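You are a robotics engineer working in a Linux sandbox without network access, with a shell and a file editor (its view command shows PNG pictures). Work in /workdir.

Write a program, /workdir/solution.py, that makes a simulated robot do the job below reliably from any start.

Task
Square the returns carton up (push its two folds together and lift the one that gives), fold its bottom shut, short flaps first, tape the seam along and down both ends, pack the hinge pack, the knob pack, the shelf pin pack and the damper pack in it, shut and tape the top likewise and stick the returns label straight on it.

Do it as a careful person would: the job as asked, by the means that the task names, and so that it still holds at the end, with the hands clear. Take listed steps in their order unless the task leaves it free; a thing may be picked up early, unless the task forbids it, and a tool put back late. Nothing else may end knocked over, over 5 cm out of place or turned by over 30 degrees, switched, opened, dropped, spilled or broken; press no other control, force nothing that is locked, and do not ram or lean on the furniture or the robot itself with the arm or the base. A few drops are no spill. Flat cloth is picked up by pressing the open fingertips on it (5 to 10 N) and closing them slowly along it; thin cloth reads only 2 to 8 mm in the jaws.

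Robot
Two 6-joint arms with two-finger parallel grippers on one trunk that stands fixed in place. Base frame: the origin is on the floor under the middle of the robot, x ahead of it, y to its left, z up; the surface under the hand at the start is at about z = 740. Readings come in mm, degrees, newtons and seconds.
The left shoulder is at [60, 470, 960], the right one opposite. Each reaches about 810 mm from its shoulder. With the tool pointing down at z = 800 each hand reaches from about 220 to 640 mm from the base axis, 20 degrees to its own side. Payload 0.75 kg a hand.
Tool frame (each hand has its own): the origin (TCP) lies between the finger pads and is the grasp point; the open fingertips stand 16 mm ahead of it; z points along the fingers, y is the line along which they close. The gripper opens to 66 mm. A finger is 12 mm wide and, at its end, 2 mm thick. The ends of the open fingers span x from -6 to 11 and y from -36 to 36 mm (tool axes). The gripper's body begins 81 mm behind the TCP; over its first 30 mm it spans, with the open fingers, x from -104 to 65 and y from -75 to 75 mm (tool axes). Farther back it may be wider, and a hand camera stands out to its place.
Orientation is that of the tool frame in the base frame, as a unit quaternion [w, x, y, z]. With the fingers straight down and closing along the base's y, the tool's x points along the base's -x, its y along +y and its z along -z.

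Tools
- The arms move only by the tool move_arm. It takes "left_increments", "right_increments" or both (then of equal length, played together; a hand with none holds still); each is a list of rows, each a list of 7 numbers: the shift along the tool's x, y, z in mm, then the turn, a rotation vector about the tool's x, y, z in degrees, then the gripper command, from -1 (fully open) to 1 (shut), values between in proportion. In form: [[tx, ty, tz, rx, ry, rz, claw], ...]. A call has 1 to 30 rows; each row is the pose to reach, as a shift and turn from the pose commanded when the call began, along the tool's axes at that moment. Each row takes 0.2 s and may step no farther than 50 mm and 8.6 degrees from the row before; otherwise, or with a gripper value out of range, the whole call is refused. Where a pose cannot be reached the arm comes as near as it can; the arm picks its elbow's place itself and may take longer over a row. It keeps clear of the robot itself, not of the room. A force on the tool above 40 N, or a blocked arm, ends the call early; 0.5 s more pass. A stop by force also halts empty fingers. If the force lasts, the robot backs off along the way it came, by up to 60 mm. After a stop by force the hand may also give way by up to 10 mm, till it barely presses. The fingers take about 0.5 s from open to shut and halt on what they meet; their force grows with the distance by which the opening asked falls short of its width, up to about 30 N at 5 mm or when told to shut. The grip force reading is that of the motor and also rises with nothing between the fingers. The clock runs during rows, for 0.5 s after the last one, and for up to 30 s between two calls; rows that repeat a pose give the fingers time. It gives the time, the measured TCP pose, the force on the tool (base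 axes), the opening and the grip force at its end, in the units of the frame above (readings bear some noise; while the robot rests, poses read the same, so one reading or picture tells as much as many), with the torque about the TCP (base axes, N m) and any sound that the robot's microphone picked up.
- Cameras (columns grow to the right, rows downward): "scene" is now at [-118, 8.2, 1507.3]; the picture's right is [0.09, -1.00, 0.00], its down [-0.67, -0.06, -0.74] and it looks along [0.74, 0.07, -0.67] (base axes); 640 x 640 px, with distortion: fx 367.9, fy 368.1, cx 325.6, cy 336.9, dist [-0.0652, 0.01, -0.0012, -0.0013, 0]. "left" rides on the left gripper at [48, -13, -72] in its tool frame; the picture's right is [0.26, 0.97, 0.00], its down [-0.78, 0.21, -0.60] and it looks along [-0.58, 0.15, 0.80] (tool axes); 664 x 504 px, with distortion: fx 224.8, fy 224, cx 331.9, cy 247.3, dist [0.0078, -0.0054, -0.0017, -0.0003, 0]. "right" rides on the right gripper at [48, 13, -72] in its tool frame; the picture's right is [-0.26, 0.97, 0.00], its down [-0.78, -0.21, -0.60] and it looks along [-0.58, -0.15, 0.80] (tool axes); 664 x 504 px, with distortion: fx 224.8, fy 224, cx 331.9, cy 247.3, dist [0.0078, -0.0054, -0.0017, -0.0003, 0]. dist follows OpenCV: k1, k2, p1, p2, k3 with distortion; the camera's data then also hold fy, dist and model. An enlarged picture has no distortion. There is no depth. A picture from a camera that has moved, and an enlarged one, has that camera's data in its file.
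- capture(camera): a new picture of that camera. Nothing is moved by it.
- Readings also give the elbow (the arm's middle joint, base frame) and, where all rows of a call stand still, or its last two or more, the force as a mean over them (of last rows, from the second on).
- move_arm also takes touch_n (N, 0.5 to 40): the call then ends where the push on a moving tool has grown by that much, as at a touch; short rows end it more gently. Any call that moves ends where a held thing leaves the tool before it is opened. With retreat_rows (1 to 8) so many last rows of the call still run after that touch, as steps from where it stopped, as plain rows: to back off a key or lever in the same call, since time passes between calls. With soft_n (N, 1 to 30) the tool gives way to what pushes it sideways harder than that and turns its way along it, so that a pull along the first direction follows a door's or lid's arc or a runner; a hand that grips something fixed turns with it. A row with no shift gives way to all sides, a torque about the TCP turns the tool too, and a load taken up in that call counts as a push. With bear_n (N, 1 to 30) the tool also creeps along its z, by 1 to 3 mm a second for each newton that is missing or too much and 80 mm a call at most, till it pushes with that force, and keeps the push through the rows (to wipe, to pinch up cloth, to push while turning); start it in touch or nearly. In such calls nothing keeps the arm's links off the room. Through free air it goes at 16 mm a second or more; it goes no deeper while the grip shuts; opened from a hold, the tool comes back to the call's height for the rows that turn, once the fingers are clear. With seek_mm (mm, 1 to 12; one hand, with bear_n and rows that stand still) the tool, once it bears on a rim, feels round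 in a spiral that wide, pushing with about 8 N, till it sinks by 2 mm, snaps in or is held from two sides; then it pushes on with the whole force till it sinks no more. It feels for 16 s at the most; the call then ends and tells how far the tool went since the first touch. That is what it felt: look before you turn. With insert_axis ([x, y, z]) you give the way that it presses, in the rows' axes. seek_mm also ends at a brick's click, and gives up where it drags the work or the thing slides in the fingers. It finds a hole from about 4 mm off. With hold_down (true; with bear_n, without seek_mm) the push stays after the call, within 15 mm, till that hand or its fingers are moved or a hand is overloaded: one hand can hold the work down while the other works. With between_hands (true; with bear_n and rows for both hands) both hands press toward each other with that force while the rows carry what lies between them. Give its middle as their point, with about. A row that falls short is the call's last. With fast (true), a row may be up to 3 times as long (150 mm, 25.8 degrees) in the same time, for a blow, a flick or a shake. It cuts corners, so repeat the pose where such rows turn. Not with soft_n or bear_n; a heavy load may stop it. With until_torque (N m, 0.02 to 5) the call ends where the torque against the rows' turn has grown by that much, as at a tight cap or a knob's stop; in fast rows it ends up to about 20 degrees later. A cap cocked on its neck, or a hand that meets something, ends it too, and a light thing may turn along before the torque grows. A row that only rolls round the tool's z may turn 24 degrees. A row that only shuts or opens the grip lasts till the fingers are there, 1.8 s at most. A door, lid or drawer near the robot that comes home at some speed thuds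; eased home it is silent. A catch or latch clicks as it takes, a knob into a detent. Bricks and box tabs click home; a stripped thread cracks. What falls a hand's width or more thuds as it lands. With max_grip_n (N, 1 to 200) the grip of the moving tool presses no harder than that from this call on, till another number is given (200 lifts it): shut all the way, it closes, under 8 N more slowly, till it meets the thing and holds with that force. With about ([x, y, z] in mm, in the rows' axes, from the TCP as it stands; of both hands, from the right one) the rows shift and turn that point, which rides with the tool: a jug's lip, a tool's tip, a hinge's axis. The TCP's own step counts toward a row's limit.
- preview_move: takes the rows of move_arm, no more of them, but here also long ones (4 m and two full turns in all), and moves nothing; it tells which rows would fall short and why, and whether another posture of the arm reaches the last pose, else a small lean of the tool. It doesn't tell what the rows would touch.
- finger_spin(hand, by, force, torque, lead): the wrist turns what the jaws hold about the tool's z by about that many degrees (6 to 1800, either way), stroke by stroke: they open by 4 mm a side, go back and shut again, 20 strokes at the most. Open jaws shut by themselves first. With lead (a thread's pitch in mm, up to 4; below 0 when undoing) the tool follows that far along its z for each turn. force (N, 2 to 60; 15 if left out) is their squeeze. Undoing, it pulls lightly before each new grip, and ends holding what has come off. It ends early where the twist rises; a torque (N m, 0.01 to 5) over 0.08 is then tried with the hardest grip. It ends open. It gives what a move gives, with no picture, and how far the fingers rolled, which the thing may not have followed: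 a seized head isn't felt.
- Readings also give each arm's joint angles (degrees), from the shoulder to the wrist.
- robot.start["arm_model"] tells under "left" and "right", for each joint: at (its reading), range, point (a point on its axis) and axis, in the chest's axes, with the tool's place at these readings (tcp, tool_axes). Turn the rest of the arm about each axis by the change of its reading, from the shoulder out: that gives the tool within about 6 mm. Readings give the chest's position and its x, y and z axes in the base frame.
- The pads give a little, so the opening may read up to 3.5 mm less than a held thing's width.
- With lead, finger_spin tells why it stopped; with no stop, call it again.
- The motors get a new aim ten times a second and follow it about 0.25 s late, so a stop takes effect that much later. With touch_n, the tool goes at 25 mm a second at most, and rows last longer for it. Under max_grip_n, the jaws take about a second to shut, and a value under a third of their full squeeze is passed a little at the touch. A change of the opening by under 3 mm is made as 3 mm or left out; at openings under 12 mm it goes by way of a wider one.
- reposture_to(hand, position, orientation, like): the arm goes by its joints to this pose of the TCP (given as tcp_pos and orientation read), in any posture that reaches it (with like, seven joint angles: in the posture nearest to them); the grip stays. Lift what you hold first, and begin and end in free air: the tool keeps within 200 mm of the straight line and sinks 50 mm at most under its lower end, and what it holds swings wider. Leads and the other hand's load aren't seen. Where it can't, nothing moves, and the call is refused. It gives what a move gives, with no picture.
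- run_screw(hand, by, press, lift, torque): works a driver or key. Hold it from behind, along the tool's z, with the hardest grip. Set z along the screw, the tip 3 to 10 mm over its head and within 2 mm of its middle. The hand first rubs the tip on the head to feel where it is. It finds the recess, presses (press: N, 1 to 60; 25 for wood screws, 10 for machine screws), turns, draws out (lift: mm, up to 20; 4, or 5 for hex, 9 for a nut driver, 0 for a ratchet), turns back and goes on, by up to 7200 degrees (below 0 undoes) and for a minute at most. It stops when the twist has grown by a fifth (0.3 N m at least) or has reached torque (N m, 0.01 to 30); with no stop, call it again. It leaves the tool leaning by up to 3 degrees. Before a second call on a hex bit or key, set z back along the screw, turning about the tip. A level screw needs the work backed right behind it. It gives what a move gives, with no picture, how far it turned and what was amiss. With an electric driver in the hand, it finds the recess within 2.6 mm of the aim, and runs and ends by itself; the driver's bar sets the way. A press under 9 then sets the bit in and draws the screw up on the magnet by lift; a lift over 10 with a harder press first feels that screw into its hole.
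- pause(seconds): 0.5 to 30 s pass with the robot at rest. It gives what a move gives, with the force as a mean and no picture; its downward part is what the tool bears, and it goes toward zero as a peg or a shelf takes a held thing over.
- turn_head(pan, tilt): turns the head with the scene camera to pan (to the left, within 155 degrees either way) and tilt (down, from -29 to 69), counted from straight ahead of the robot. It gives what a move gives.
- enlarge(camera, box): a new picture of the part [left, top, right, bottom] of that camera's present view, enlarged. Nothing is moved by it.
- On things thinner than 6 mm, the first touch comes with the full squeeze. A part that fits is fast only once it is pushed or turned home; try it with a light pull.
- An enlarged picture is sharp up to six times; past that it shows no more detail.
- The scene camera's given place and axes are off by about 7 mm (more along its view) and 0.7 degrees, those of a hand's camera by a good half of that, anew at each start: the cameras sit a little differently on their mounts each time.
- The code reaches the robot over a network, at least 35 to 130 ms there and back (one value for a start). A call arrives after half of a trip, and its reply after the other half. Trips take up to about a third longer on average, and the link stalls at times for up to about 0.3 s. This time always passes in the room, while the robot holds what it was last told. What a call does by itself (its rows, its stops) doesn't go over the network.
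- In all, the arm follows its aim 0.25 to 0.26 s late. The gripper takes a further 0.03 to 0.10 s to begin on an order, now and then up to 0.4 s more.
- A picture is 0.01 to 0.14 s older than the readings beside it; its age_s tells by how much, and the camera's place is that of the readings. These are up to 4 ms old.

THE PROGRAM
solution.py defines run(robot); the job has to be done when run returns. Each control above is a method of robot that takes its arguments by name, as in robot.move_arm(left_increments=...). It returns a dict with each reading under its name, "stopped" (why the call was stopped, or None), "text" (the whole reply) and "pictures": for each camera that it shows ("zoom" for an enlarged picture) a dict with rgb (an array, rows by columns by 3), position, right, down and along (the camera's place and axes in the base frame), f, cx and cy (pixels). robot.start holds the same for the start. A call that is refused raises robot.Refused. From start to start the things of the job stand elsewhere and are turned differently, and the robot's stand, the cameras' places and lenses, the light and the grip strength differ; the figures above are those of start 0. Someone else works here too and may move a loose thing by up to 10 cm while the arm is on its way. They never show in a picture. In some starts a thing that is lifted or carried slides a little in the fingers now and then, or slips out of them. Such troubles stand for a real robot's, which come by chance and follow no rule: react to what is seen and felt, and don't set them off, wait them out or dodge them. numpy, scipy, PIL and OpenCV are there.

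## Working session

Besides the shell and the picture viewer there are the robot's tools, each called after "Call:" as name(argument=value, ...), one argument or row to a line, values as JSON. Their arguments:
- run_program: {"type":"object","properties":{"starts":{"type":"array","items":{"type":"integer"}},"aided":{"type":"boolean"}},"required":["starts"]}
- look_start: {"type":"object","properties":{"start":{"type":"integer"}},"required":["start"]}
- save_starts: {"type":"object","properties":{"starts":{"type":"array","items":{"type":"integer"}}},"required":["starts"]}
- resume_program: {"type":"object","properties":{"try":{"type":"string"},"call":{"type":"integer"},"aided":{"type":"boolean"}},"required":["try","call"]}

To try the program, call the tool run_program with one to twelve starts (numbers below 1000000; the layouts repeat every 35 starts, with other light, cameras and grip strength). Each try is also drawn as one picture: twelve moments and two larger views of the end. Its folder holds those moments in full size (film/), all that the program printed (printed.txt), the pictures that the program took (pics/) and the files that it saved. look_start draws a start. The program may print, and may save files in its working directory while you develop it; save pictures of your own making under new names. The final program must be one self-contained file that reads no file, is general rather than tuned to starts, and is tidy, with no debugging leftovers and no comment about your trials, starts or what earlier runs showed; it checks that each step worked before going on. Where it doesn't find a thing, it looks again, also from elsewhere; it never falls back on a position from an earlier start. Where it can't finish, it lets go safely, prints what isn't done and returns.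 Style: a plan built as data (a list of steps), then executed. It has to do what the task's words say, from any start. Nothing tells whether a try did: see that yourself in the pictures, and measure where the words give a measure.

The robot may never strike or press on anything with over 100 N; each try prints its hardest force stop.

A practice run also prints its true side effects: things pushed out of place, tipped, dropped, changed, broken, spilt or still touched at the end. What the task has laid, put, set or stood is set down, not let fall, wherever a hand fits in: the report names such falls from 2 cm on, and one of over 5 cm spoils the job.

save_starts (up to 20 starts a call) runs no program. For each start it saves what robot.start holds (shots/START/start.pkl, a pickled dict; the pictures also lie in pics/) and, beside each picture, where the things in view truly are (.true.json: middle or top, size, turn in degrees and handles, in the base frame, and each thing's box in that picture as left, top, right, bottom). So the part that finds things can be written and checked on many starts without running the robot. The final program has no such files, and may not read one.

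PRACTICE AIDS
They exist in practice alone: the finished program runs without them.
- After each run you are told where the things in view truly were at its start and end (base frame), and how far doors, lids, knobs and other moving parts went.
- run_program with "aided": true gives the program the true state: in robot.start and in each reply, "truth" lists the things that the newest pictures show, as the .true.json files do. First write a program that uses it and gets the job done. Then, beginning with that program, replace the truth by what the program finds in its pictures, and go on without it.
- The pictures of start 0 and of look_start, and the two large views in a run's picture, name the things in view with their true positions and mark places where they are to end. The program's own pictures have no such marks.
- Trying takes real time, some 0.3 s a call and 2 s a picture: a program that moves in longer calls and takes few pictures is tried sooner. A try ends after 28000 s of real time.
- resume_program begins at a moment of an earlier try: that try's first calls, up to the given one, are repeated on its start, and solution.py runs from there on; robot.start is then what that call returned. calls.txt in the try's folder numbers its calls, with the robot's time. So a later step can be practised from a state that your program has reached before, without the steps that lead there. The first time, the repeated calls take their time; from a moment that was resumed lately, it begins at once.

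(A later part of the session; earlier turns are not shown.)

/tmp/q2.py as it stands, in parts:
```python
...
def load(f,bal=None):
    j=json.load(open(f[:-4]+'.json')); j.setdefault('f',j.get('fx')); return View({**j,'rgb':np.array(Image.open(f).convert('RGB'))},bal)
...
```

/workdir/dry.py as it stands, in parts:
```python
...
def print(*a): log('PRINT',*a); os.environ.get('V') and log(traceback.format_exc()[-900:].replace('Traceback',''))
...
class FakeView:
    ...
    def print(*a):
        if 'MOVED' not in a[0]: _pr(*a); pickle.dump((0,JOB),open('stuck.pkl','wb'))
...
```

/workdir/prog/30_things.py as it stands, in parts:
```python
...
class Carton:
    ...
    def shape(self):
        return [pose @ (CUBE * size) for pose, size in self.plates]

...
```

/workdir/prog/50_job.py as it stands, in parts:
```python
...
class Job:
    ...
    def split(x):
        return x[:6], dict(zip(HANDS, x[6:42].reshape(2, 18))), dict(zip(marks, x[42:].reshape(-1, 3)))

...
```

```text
truly, at the end (base frame, mm): returns carton middle [447.0, -64.0, 792.0], turned -35.0 degrees; returns label middle [424.0, -103.0, 845.0], turned -124.0 degrees; red tape gun middle [475.0, -628.0, 769.0], turned 10.0 degrees; returns carton back top flap middle [378.0, -175.0, 843.0], turned to 90.2 degrees (shut 90.0, open 0.0); returns carton right top flap middle [464.0, -183.0, 839.0], turned to 90.0 degrees (shut 90.0, open 0.0); returns carton back wall middle [353.0, -210.0, 792.0], turned to 92.2 degrees (shut 90.0, open 0.0); returns carton right wall middle [500.0, -207.0, 792.0], turned to 87.8 degrees (shut 90.0, open 0.0)
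truly, parts that move: returns carton front bottom flap turns from 90 (shut) to 0 (open) degrees: 0 at the start, -1 to 90.3 on the way, 90 at the end; returns carton left bottom flap turns from 90 (shut) to 0 (open) degrees: 0 at the start, 0 to 105 on the way, 89.7 at the end; returns carton back bottom flap turns from 90 (shut) to 0 (open) degrees: 0 at the start, -1 to 90.3 on the way, 90 at the end; returns carton left wall turns from 90 (shut) to 0 (open) degrees: 2 at the start, 2 to 118.4 on the way, 87.8 at the end; returns carton back wall turns from 90 (shut) to 0 (open) degrees: 178 at the start, 61.6 to 178 on the way, 92.2 at the end; returns carton left top flap turns from 90 (shut) to 0 (open) degrees: 0 at the start, 0 to 104.1 on the way, 90 at the end; returns carton front top flap turns from 90 (shut) to 0 (open) degrees: 0 at the start, 0 to 90.3 on the way, 90.3 at the end; returns carton back top flap turns from 90 (shut) to 0 (open) degrees: 0 at the start, -2.2 to 90.3 on the way, 90.2 at the end
make room for the carton: a move ended early (stopped in row 5 (right hand): the held thing left the tool; the commanded pose is now the measured one)
pack the shelf pin pack: a move ended early (stopped in row 5 (left hand): the held thing left the tool; the commanded pose is now the measured one)
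Done.

start 379: the program ran to its end; ended at 1154 s after 515 calls; force stops 0; side effects: none; picture: runs/132_start379/film.png
truly, at the start (base frame, mm): returns carton middle [400.0, -115.0, 742.0], turned -90.0 degrees; hinge pack middle [295.0, 90.0, 759.0], turned -91.0 degrees; returns carton inside top [355.0, -115.0, 828.0], turned -90.0 degrees; knob pack middle [295.0, 238.0, 758.0], turned -103.0 degrees; shelf pin pack middle [424.0, 91.0, 755.0], turned 153.0 degrees; damper pack middle [402.0, 208.0, 756.0], turned 90.0 degrees; returns label middle [545.0, 130.0, 815.0], turned -90.0 degrees; returns carton left wall middle [400.0, -80.0, 749.0], turned to 2.0 degrees (shut 90.0, open 0.0); returns carton front bottom flap middle [306.0, -115.0, 742.0], turned to 0.0 degrees (shut 90.0, open 0.0); returns carton left bottom flap middle [310.0, -80.0, 749.0], turned to 0.0 degrees (shut 90.0, open 0.0); returns carton front top flap middle [494.0, -115.0, 742.0], turned to 0.0 degrees (shut 90.0, open 0.0); returns carton left top flap middle [490.0, -80.0, 749.0], turned to 0.0 degrees (shut 90.0, open 0.0); returns carton back wall middle [400.0, -285.0, 752.0], turned to 178.0 degrees (shut 90.0, open 0.0); returns carton back bottom flap middle [306.0, -285.0, 752.0], turned to 0.0 degrees (shut 90.0, open 0.0); returns carton back top flap middle [494.0, -285.0, 752.0], turned to 0.0 degrees (shut 90.0, open 0.0); label feeder middle [571.0, 130.0, 777.0], turned -90.0 degrees
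truly, at the end (base frame, mm): returns carton middle [444.0, -74.0, 792.0], turned -34.0 degrees; returns label middle [422.0, -111.0, 845.0], turned -124.0 degrees; red tape gun middle [420.0, -576.0, 769.0], turned 10.0 degrees; returns carton back top flap middle [376.0, -185.0, 843.0], turned to 90.1 degrees (shut 90.0, open 0.0); returns carton right top flap middle [462.0, -193.0, 839.0], turned to 90.0 degrees (shut 90.0, open 0.0); returns carton back wall middle [352.0, -221.0, 792.0], turned to 92.3 degrees (shut 90.0, open 0.0); returns carton right wall middle [499.0, -216.0, 792.0], turned to 87.7 degrees (shut 90.0, open 0.0)
truly, parts that move: returns carton left wall turns from 90 (shut) to 0 (open) degrees: 2 at the start, 2 to 118.3 on the way, 87.7 at the end; returns carton front bottom flap turns from 90 (shut) to 0 (open) degrees: 0 at the start, -1.5 to 90.3 on the way, 90 at the end; returns carton left bottom flap turns from 90 (shut) to 0 (open) degrees: 0 at the start, 0 to 103.8 on the way, 89.7 at the end; returns carton front top flap turns from 90 (shut) to 0 (open) degrees: 0 at the start, 0 to 90.3 on the way, 90.3 at the end; returns carton left top flap turns from 90 (shut) to 0 (open) degrees: 0 at the start, 0 to 104.3 on the way, 90 at the end; returns carton back wall turns from 90 (shut) to 0 (open) degrees: 178 at the start, 61.7 to 178 on the way, 92.3 at the end; returns carton back bottom flap turns from 90 (shut) to 0 (open) degrees: 0 at the start, -1.4 to 90.3 on the way, 90 at the end; returns carton back top flap turns from 90 (shut) to 0 (open) degrees: 0 at the start, -1.6 to 90.3 on the way, 90.1 at the end
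Done.
```

```bash
cd /workdir && cp solution.py old/solution_132.py && cp -r prog old/prog_132; cmp solution.py runs/132_start361/solution.py && echo same; cat ends.py hidden.py; python3 ends.py 132; cp my/m.png my/ends132.png; python3 hidden.py 132; cp my/m.png my/hidden132.png; wc solution.py
```

```text
same
"""ends.py RUN: the last enlarged picture of each try, side by side"""
import sys,glob,cv2,numpy as np
ims=[]
for d in sorted(glob.glob(f'/workdir/runs/{int(sys.argv[1]):03d}_*'),key=lambda d:int(d.split('start')[1])):
    f=sorted(glob.glob(d+'/pics/*_zoom.png'),key=lambda f:int(f.split('/')[-1].split('_')[0]))[-1]
    im=cv2.imread(f); h=im.shape[0]; im=cv2.resize(im[h//5:-h//5,h//5:-h//5],(300,300),interpolation=cv2.INTER_AREA)
    cv2.putText(im,d.split('start')[1],(4,20),0,.7,(0,255,255),2); ims.append(im)
ims+=[ims[0]*0]*(-len(ims)%4)
cv2.imwrite('/workdir/my/m.png',np.vstack([np.hstack(ims[k:k+4]) for k in range(0,len(ims),4)]))
"""hidden.py RUN: per try: bottom taped, its far end, packs inside, top's far end -> my/m.png"""
import sys,glob,cv2,json,numpy as np
rows=[]
for d in sorted(glob.glob(f'/workdir/runs/{int(sys.argv[1]):03d}_*'),key=lambda d:int(d.split('start')[1])):
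    fs=sorted(glob.glob(d+'/pics/*.png'),key=lambda f:int(f.split('/')[-1].split('_')[0])); J=[json.load(open(f[:-4]+'.json')) for f in fs]
    inside=[k for k,(f,j) in enumerate(zip(fs,J)) if 'left' in f and abs(j['position'][0]-380)<70 and 0<j['position'][1]<130 and 985<j['position'][2]<1050 and j['along'][1]<-.5 or 'left' in f and abs(j['position'][0]-380)<70 and -90<j['position'][1]<40 and 1050<j['position'][2]<1100 and j['along'][2]<-.93]
    far=[k for k,(f,j) in enumerate(zip(fs,J)) if 'right' in f and 'zoom' in fs[k-1] and j['position'][0]>520 and -400<j['position'][1]<-270 and j['along'][0]<-.2]
    if not inside: continue
    a=[k for k in far if k<inside[-1]][-1]; ims=[]
    for k in (a-1,a,inside[-1],far[-1]):
        im=cv2.imread(fs[k]); h,w=im.shape[:2]
        im=im[h//6:-h//6,h//6:-h//6] if 'zoom' in fs[k] else im[:400,w//2-200:w//2+200]
        ims.append(cv2.resize(im,(190,190),interpolation=cv2.INTER_AREA))
    cv2.putText(ims[0],d.split('start')[1],(4,20),0,.7,(0,255,255),2); rows.append(np.hstack(ims))
rows+=[rows[0]*0]*(len(rows)%2)
cv2.imwrite('/workdir/my/m.png',np.vstack([np.hstack(rows[k:k+2]) for k in range(0,len(rows),2)]))
  2235  14159 108737 solution.py
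```

View /workdir/my/ends132.png

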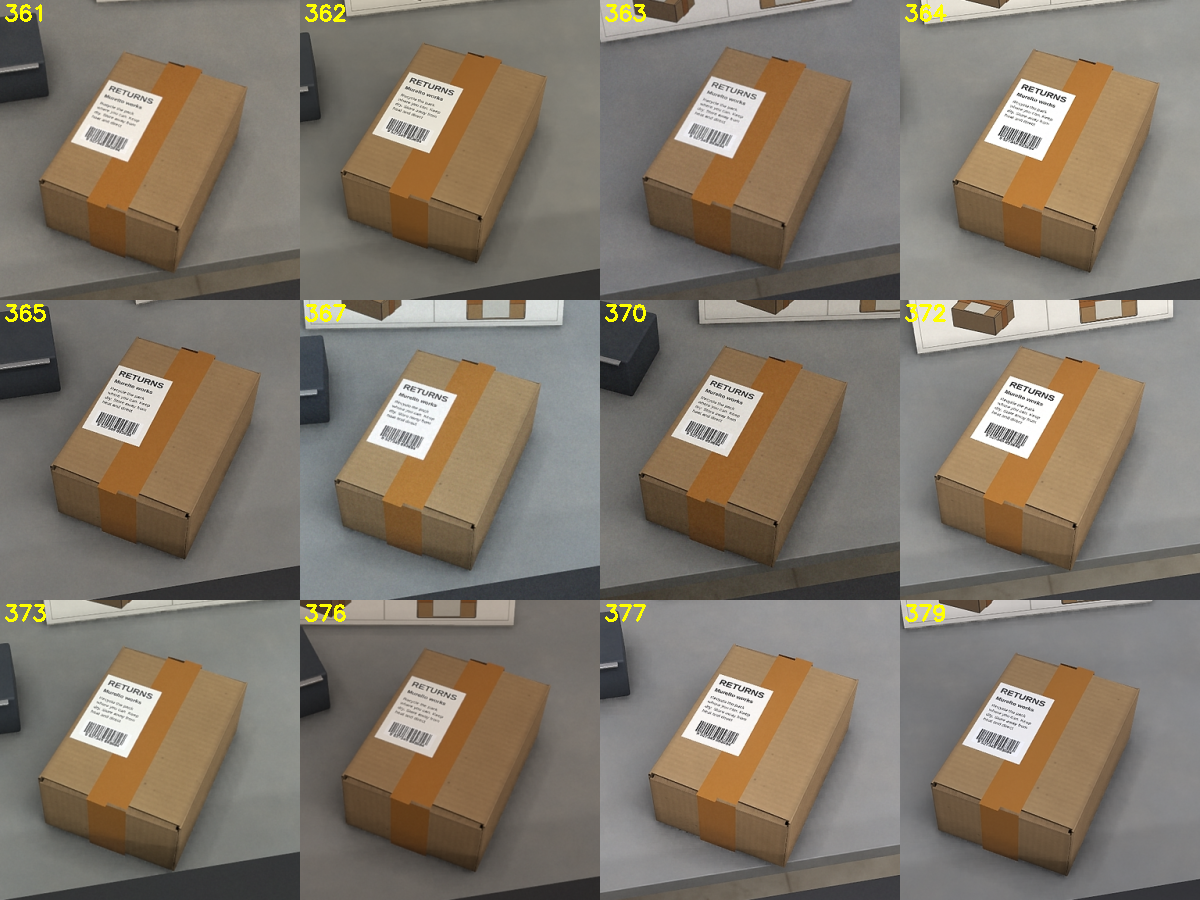

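View /workdir/my/hidden132.png

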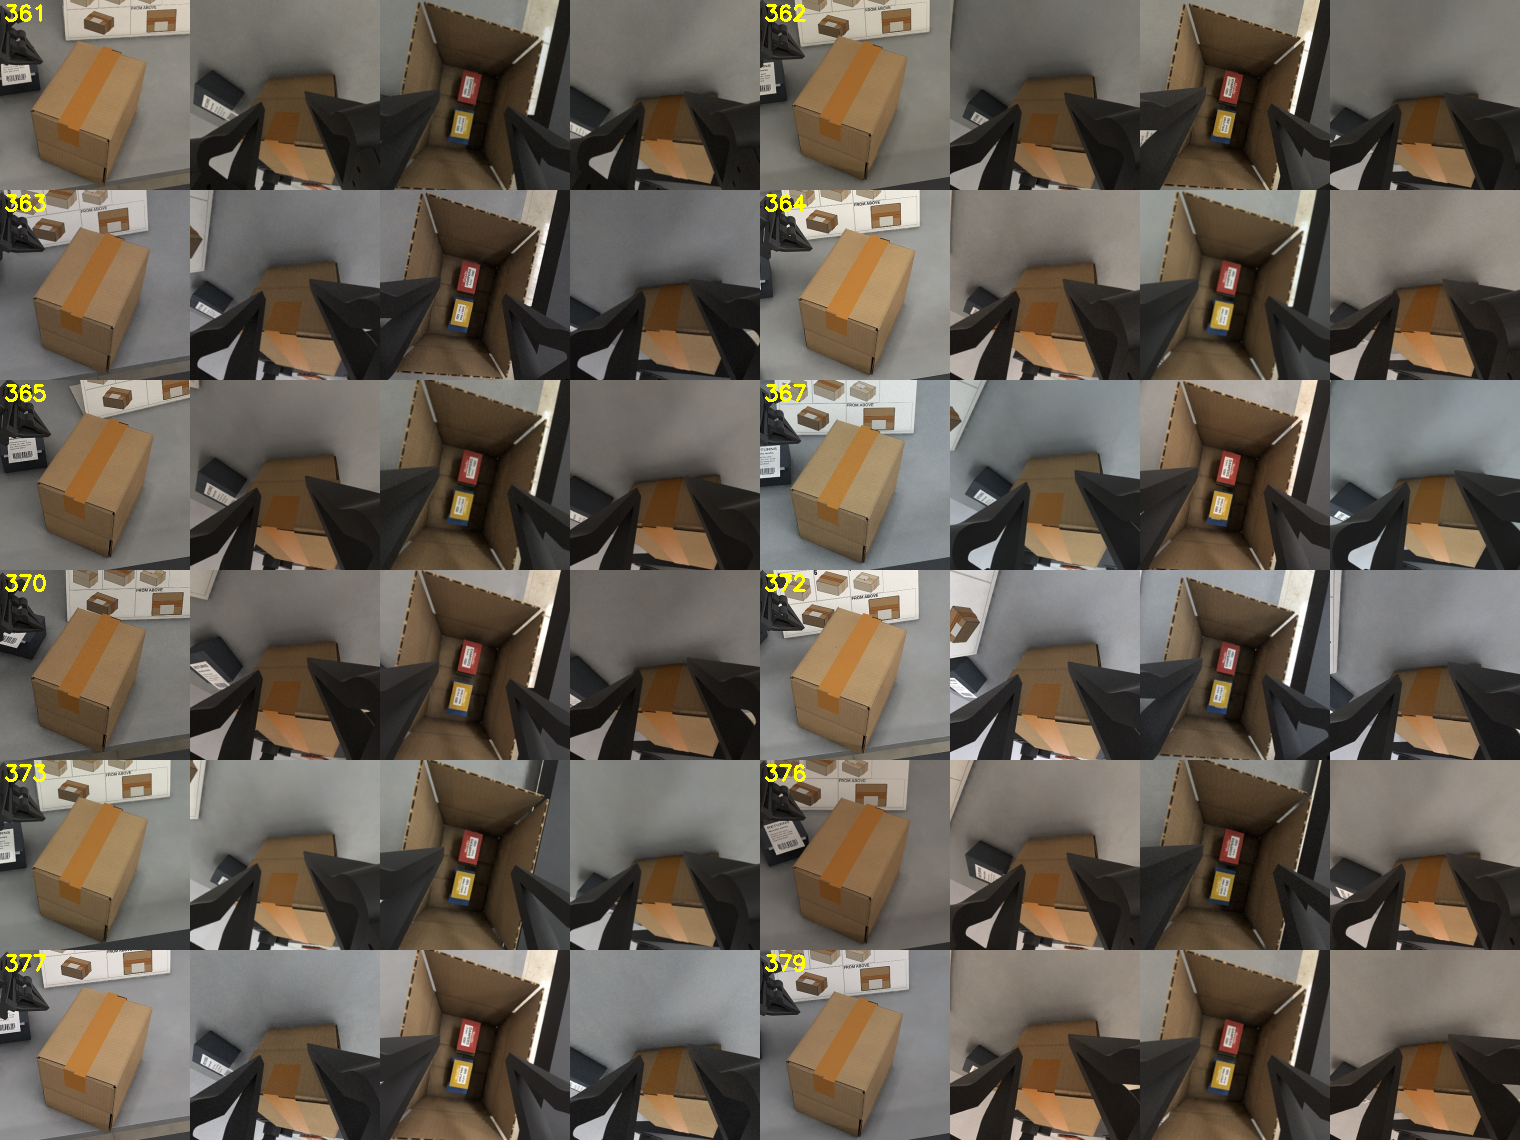

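```bash
cd /workdir && ls runs/132_start376 && for d in runs/132_*; do echo "== $d"; cat $d/printed.txt | cut -c1-200 | head -30; done
```

```text
calls.txt
film
film.png
pics
printed.txt
solution.py
== runs/132_start361
Done.
== runs/132_start362
Done.
== runs/132_start363
Done.
== runs/132_start364
fold the far long flap of the top over them: a move ended early (stopped in row 10 (left hand): the held thing left the tool; the commanded pose is now the measured one)
Done.
== runs/132_start365
Done.
== runs/132_start367
Done.
== runs/132_start370
Done.
== runs/132_start372
Done.
== runs/132_start373
Done.
== runs/132_start376
make room for the carton: a move ended early (stopped in row 5 (left hand): the held thing left the tool; the commanded pose is now the measured one)
pack the hinge pack: a move ended early (stopped in row 5 (left hand): the held thing left the tool; the commanded pose is now the measured one)
Done.
== runs/132_start377
make room for the carton: a move ended early (stopped in row 5 (right hand): the held thing left the tool; the commanded pose is now the measured one)
pack the shelf pin pack: a move ended early (stopped in row 5 (left hand): the held thing left the tool; the commanded pose is now the measured one)
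Done.
== runs/132_start379
Done.
```

```bash
cd /workdir && ls; ls runs/132_start376/film | head -30; grep -nE "open\(|np\.load|imread|imwrite|pickle|truth|\.save\(" solution.py; python3 -m pyflakes solution.py 2>&1 | head; tail -90 solution.py
```

```text
a1.py
a2.py
a3.py
a4.py
a5.py
a6.py
a7.py
a8.py
build.py
cal
calget.py
caltest.py
dev
dry.py
ed.py
ends.py
hidden.py
kin.py
lab.py
last.sh
mk.py
mont.py
my
old
pick_views.py
pics
pics.py
prog
rep.py
runs
shots
solution.py
src
start0
tools.py
00_0s.png
01_36s.png
02_84s.png
03_141s.png
04_201s.png
05_281s.png
06_439s.png
07_606s.png
08_793s.png
09_932s.png
10_1098s.png
11_1244s.png
python3.13: No module named pyflakes
            job.note_empty(hand)
        if hand not in job.held and rig.clearance(hand, arm.goal)[0] < 25:
            opening = max(arm.opening, min(rig.width(hand) + 14, OPEN))
            for back, up in ((40, 25), (40, 0), (15, 40)):
                with suppress(Unreachable):
                    rig.move(speed=80, opening=opening, **{hand: arm.target - back * arm.target.R[:, 2] + up * Z})
                    break
    for hand, (name, hold) in list(job.held.items()):
        if name == "tape gun":
            put_gun_back(job)
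        elif name in PACKS:
            rig.travel(hand, job.places[name] @ hold + 60 * Z)
            set_down(job, hand, job.places[name])
    for hand in HANDS:
        rig.travel(hand, REST)
        rig.relax(hand)


def look_again(job):
    """Finds the things anew, as they may have slipped or been moved; a pack may have fallen into the carton."""
    if not job.spots:
        return
    carton = job.carton
    if carton.lying:
        job.see_carton(carton, carton.but(corner=FLAT), carton.but(corner=50), Carton(job.spots["bench"]))
    else:
        job.see_carton(carton, *(carton.but(upper=folds) for folds in FOLDS))
    is_open = job.carton.lower and len(job.packed) < len(PACKS)
    for name in ["tape gun", *PACKS]:
        if name not in job.packed and not (is_open and name in PACKS and is_in_carton(job, name)):
            job.find(name)


def closing(end):
    """The steps that shut and tape the end of the carton that is up."""
    return [
        (f"fold the short flaps of the {end} in", fold_short_flaps),
        (f"fold the far long flap of the {end} over them", crease_long_flap, FAR),
        (f"fold the near long flap of the {end} over them", crease_long_flap, NEAR),
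        (f"press the {end} shut", press_long_flaps),
        (f"turn the {end}'s seam toward the tape gun", shove, "taping"),
        (f"tape the {end}", tape),
    ]


PLAN = [  # what is done, the function that does and checks it, and its arguments
    ("look the table over", survey),
    ("make room for the carton", make_room),
    ("draw the flat carton within reach", draw_near),
    ("square the carton up", square_up),
    ("stand it bottom up", stand_up),
    *closing("bottom"),
    ("see that there is still room", make_room),
    ("slide the carton to where it can be turned over", shove, "turning"),
    ("turn it upright", turn_over),
    *[(f"pack the {name}", pack, name) for name in PACKS],
    *closing("top"),
    ("lay the label on the top", lay_label),
    ("press the label on", press_label),
    ("take the hands away", clear_hands),
]
ATTEMPTS = 8


def carry_out(job, title, action, *arguments):
    """Does one step; after trouble of any kind it lets go, looks and does it anew.  Tells whether it worked."""
    for attempt in range(ATTEMPTS):
        job.again, job.rig.reserve = attempt > 0, max(10 - 2 * attempt, 4)
        try:
            if any(name != "label" for name, _ in job.held.values()):
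                raise Trouble("the hands are not free yet")
            action(job, *arguments)
            return True
        except Exception as trouble:
            print(f"{title}: {trouble}")
        try:
            clear_hands(job)
            look_again(job)
        except Exception as trouble:
            print(f"letting go: {trouble}")
    return False


def run(robot):
    job = Job(robot)
    for number, step in enumerate(PLAN):
        if not carry_out(job, *step):
            print("Not done:", "; ".join(title for title, *_ in PLAN[number:]))
            return
    print("Done.")
```

```bash
cd /workdir && python3 - <<'E'
import glob,cv2,json,numpy as np
A=[];B=[]
for d in sorted(glob.glob('runs/132_*')):
    fs=sorted(glob.glob(d+'/pics/*.png'),key=lambda f:int(f.split('/')[-1].split('_')[0])); J=[json.load(open(f[:-4]+'.json')) for f in fs]
    inside=[k for k,(f,j) in enumerate(zip(fs,J)) if 'left' in f and abs(j['position'][0]-380)<70 and 0<j['position'][1]<130 and 985<j['position'][2]<1050 and j['along'][1]<-.5 or 'left' in f and abs(j['position'][0]-380)<70 and -90<j['position'][1]<40 and 1050<j['position'][2]<1100 and j['along'][2]<-.93]
    print(d,len(inside))
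    row=[]
    for k in (inside[len(inside)//2-1] if len(inside)==4 else inside[len(inside)//2],inside[-1]):
        im=cv2.imread(fs[k]); w=im.shape[1]
        row.append(cv2.resize(im[100:340,w//2-130:w//2+110],(190,190),interpolation=cv2.INTER_AREA))
    cv2.putText(row[0],d[-3:],(4,20),0,.7,(0,255,255),2); A.append(np.hstack(row))
    im=cv2.imread(sorted(glob.glob(d+'/film/*'))[-1]); im=cv2.resize(im,(400,int(400*im.shape[0]/im.shape[1])),interpolation=cv2.INTER_AREA)
    cv2.putText(im,d[-3:],(4,20),0,.7,(0,255,255),2); B.append(im)
cv2.imwrite('my/inside132.png',np.vstack([np.hstack(A[k:k+3]) for k in range(0,12,3)]))
cv2.imwrite('my/table132.png',np.vstack([np.hstack(B[k:k+4]) for k in range(0,12,4)]))
E
```

```text
runs/132_start361 4
runs/132_start362 4
runs/132_start363 4
runs/132_start364 4
runs/132_start365 4
runs/132_start367 4
runs/132_start370 4
runs/132_start372 4
runs/132_start373 4
runs/132_start376 9
runs/132_start377 7
runs/132_start379 4
```

View /workdir/my/inside132.png

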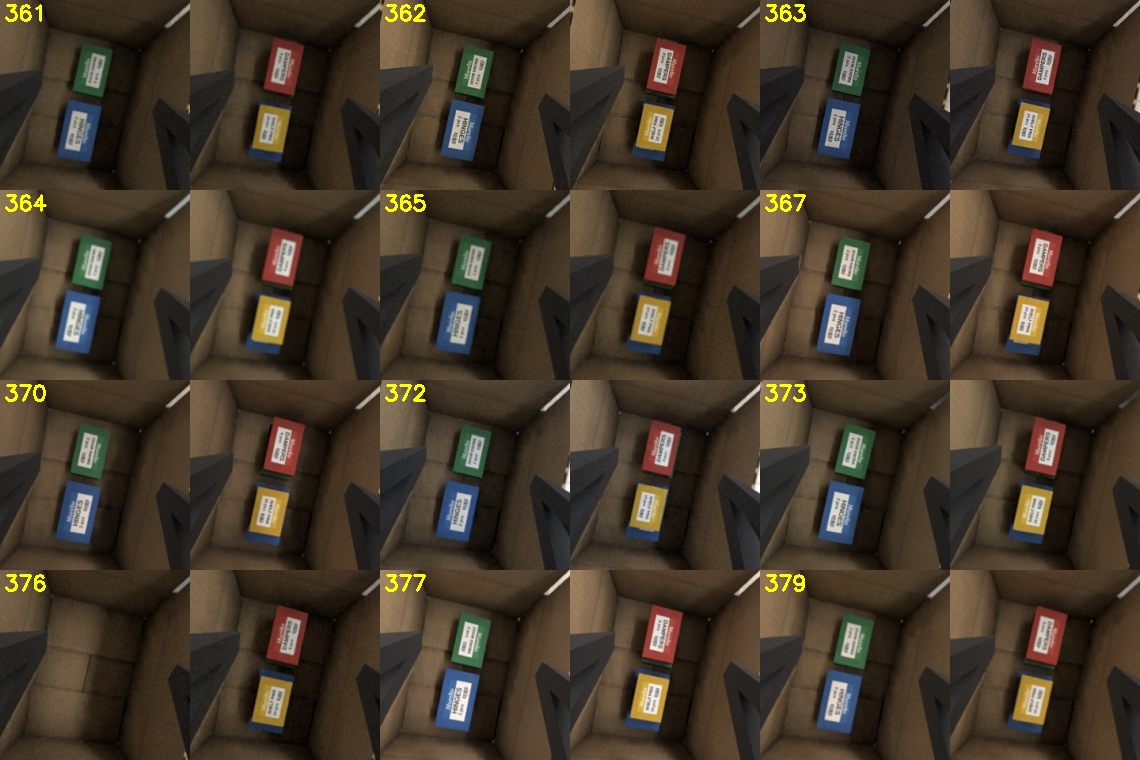

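View /workdir/my/table132.png

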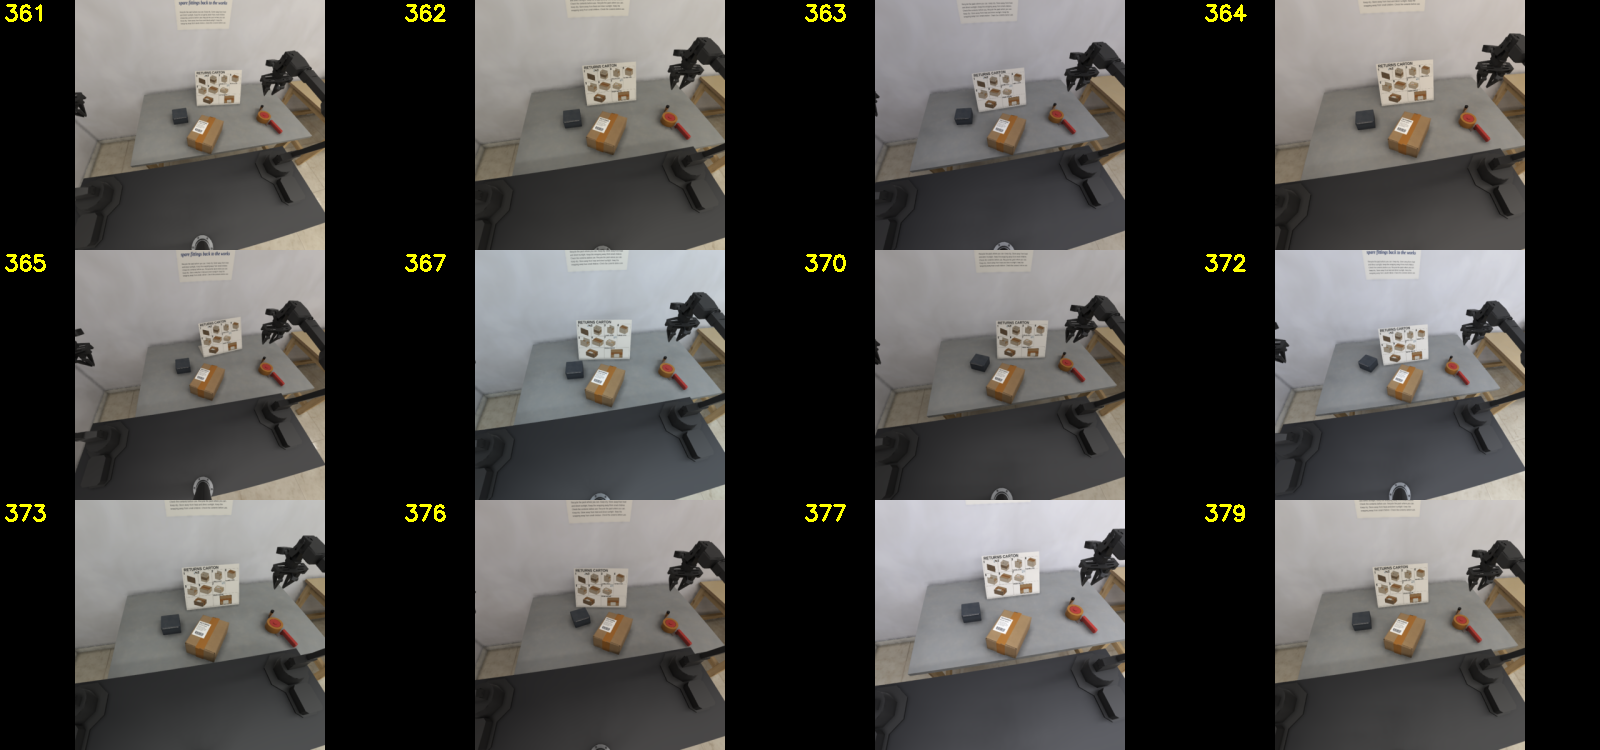

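```bash
cd /workdir && python3 - <<'E'
import glob,cv2,json,numpy as np
d='runs/132_start376'
fs=sorted(glob.glob(d+'/pics/*.png'),key=lambda f:int(f.split('/')[-1].split('_')[0])); J=[json.load(open(f[:-4]+'.json')) for f in fs]
inside=[k for k,(f,j) in enumerate(zip(fs,J)) if 'left' in f and abs(j['position'][0]-380)<70 and 0<j['position'][1]<130 and 985<j['position'][2]<1050 and j['along'][1]<-.5 or 'left' in f and abs(j['position'][0]-380)<70 and -90<j['position'][1]<40 and 1050<j['position'][2]<1100 and j['along'][2]<-.93]
row=[]
for k in inside[-5:]:
    im=cv2.imread(fs[k]); w=im.shape[1]; im=im[100:340,w//2-130:w//2+110].copy()
    cv2.putText(im,fs[k].split('/')[-1][:4],(4,20),0,.7,(0,255,255),2); row.append(im)
cv2.imwrite('my/in376.png',np.hstack(row))
E
cmp solution.py runs/132_start376/solution.py && echo "solution.py is the tested file"
```

```text
solution.py is the tested file
```

View /workdir/my/in376.png

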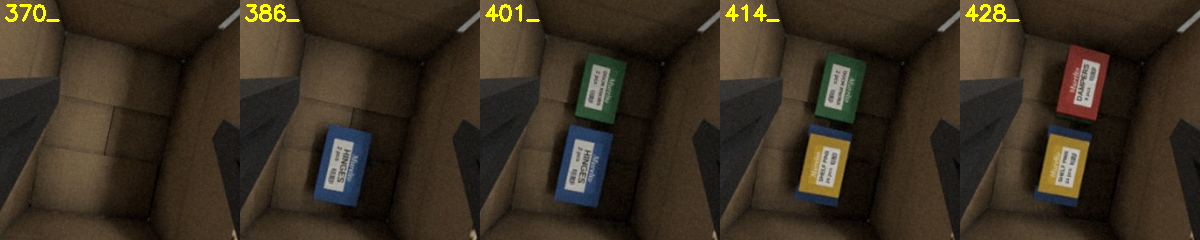

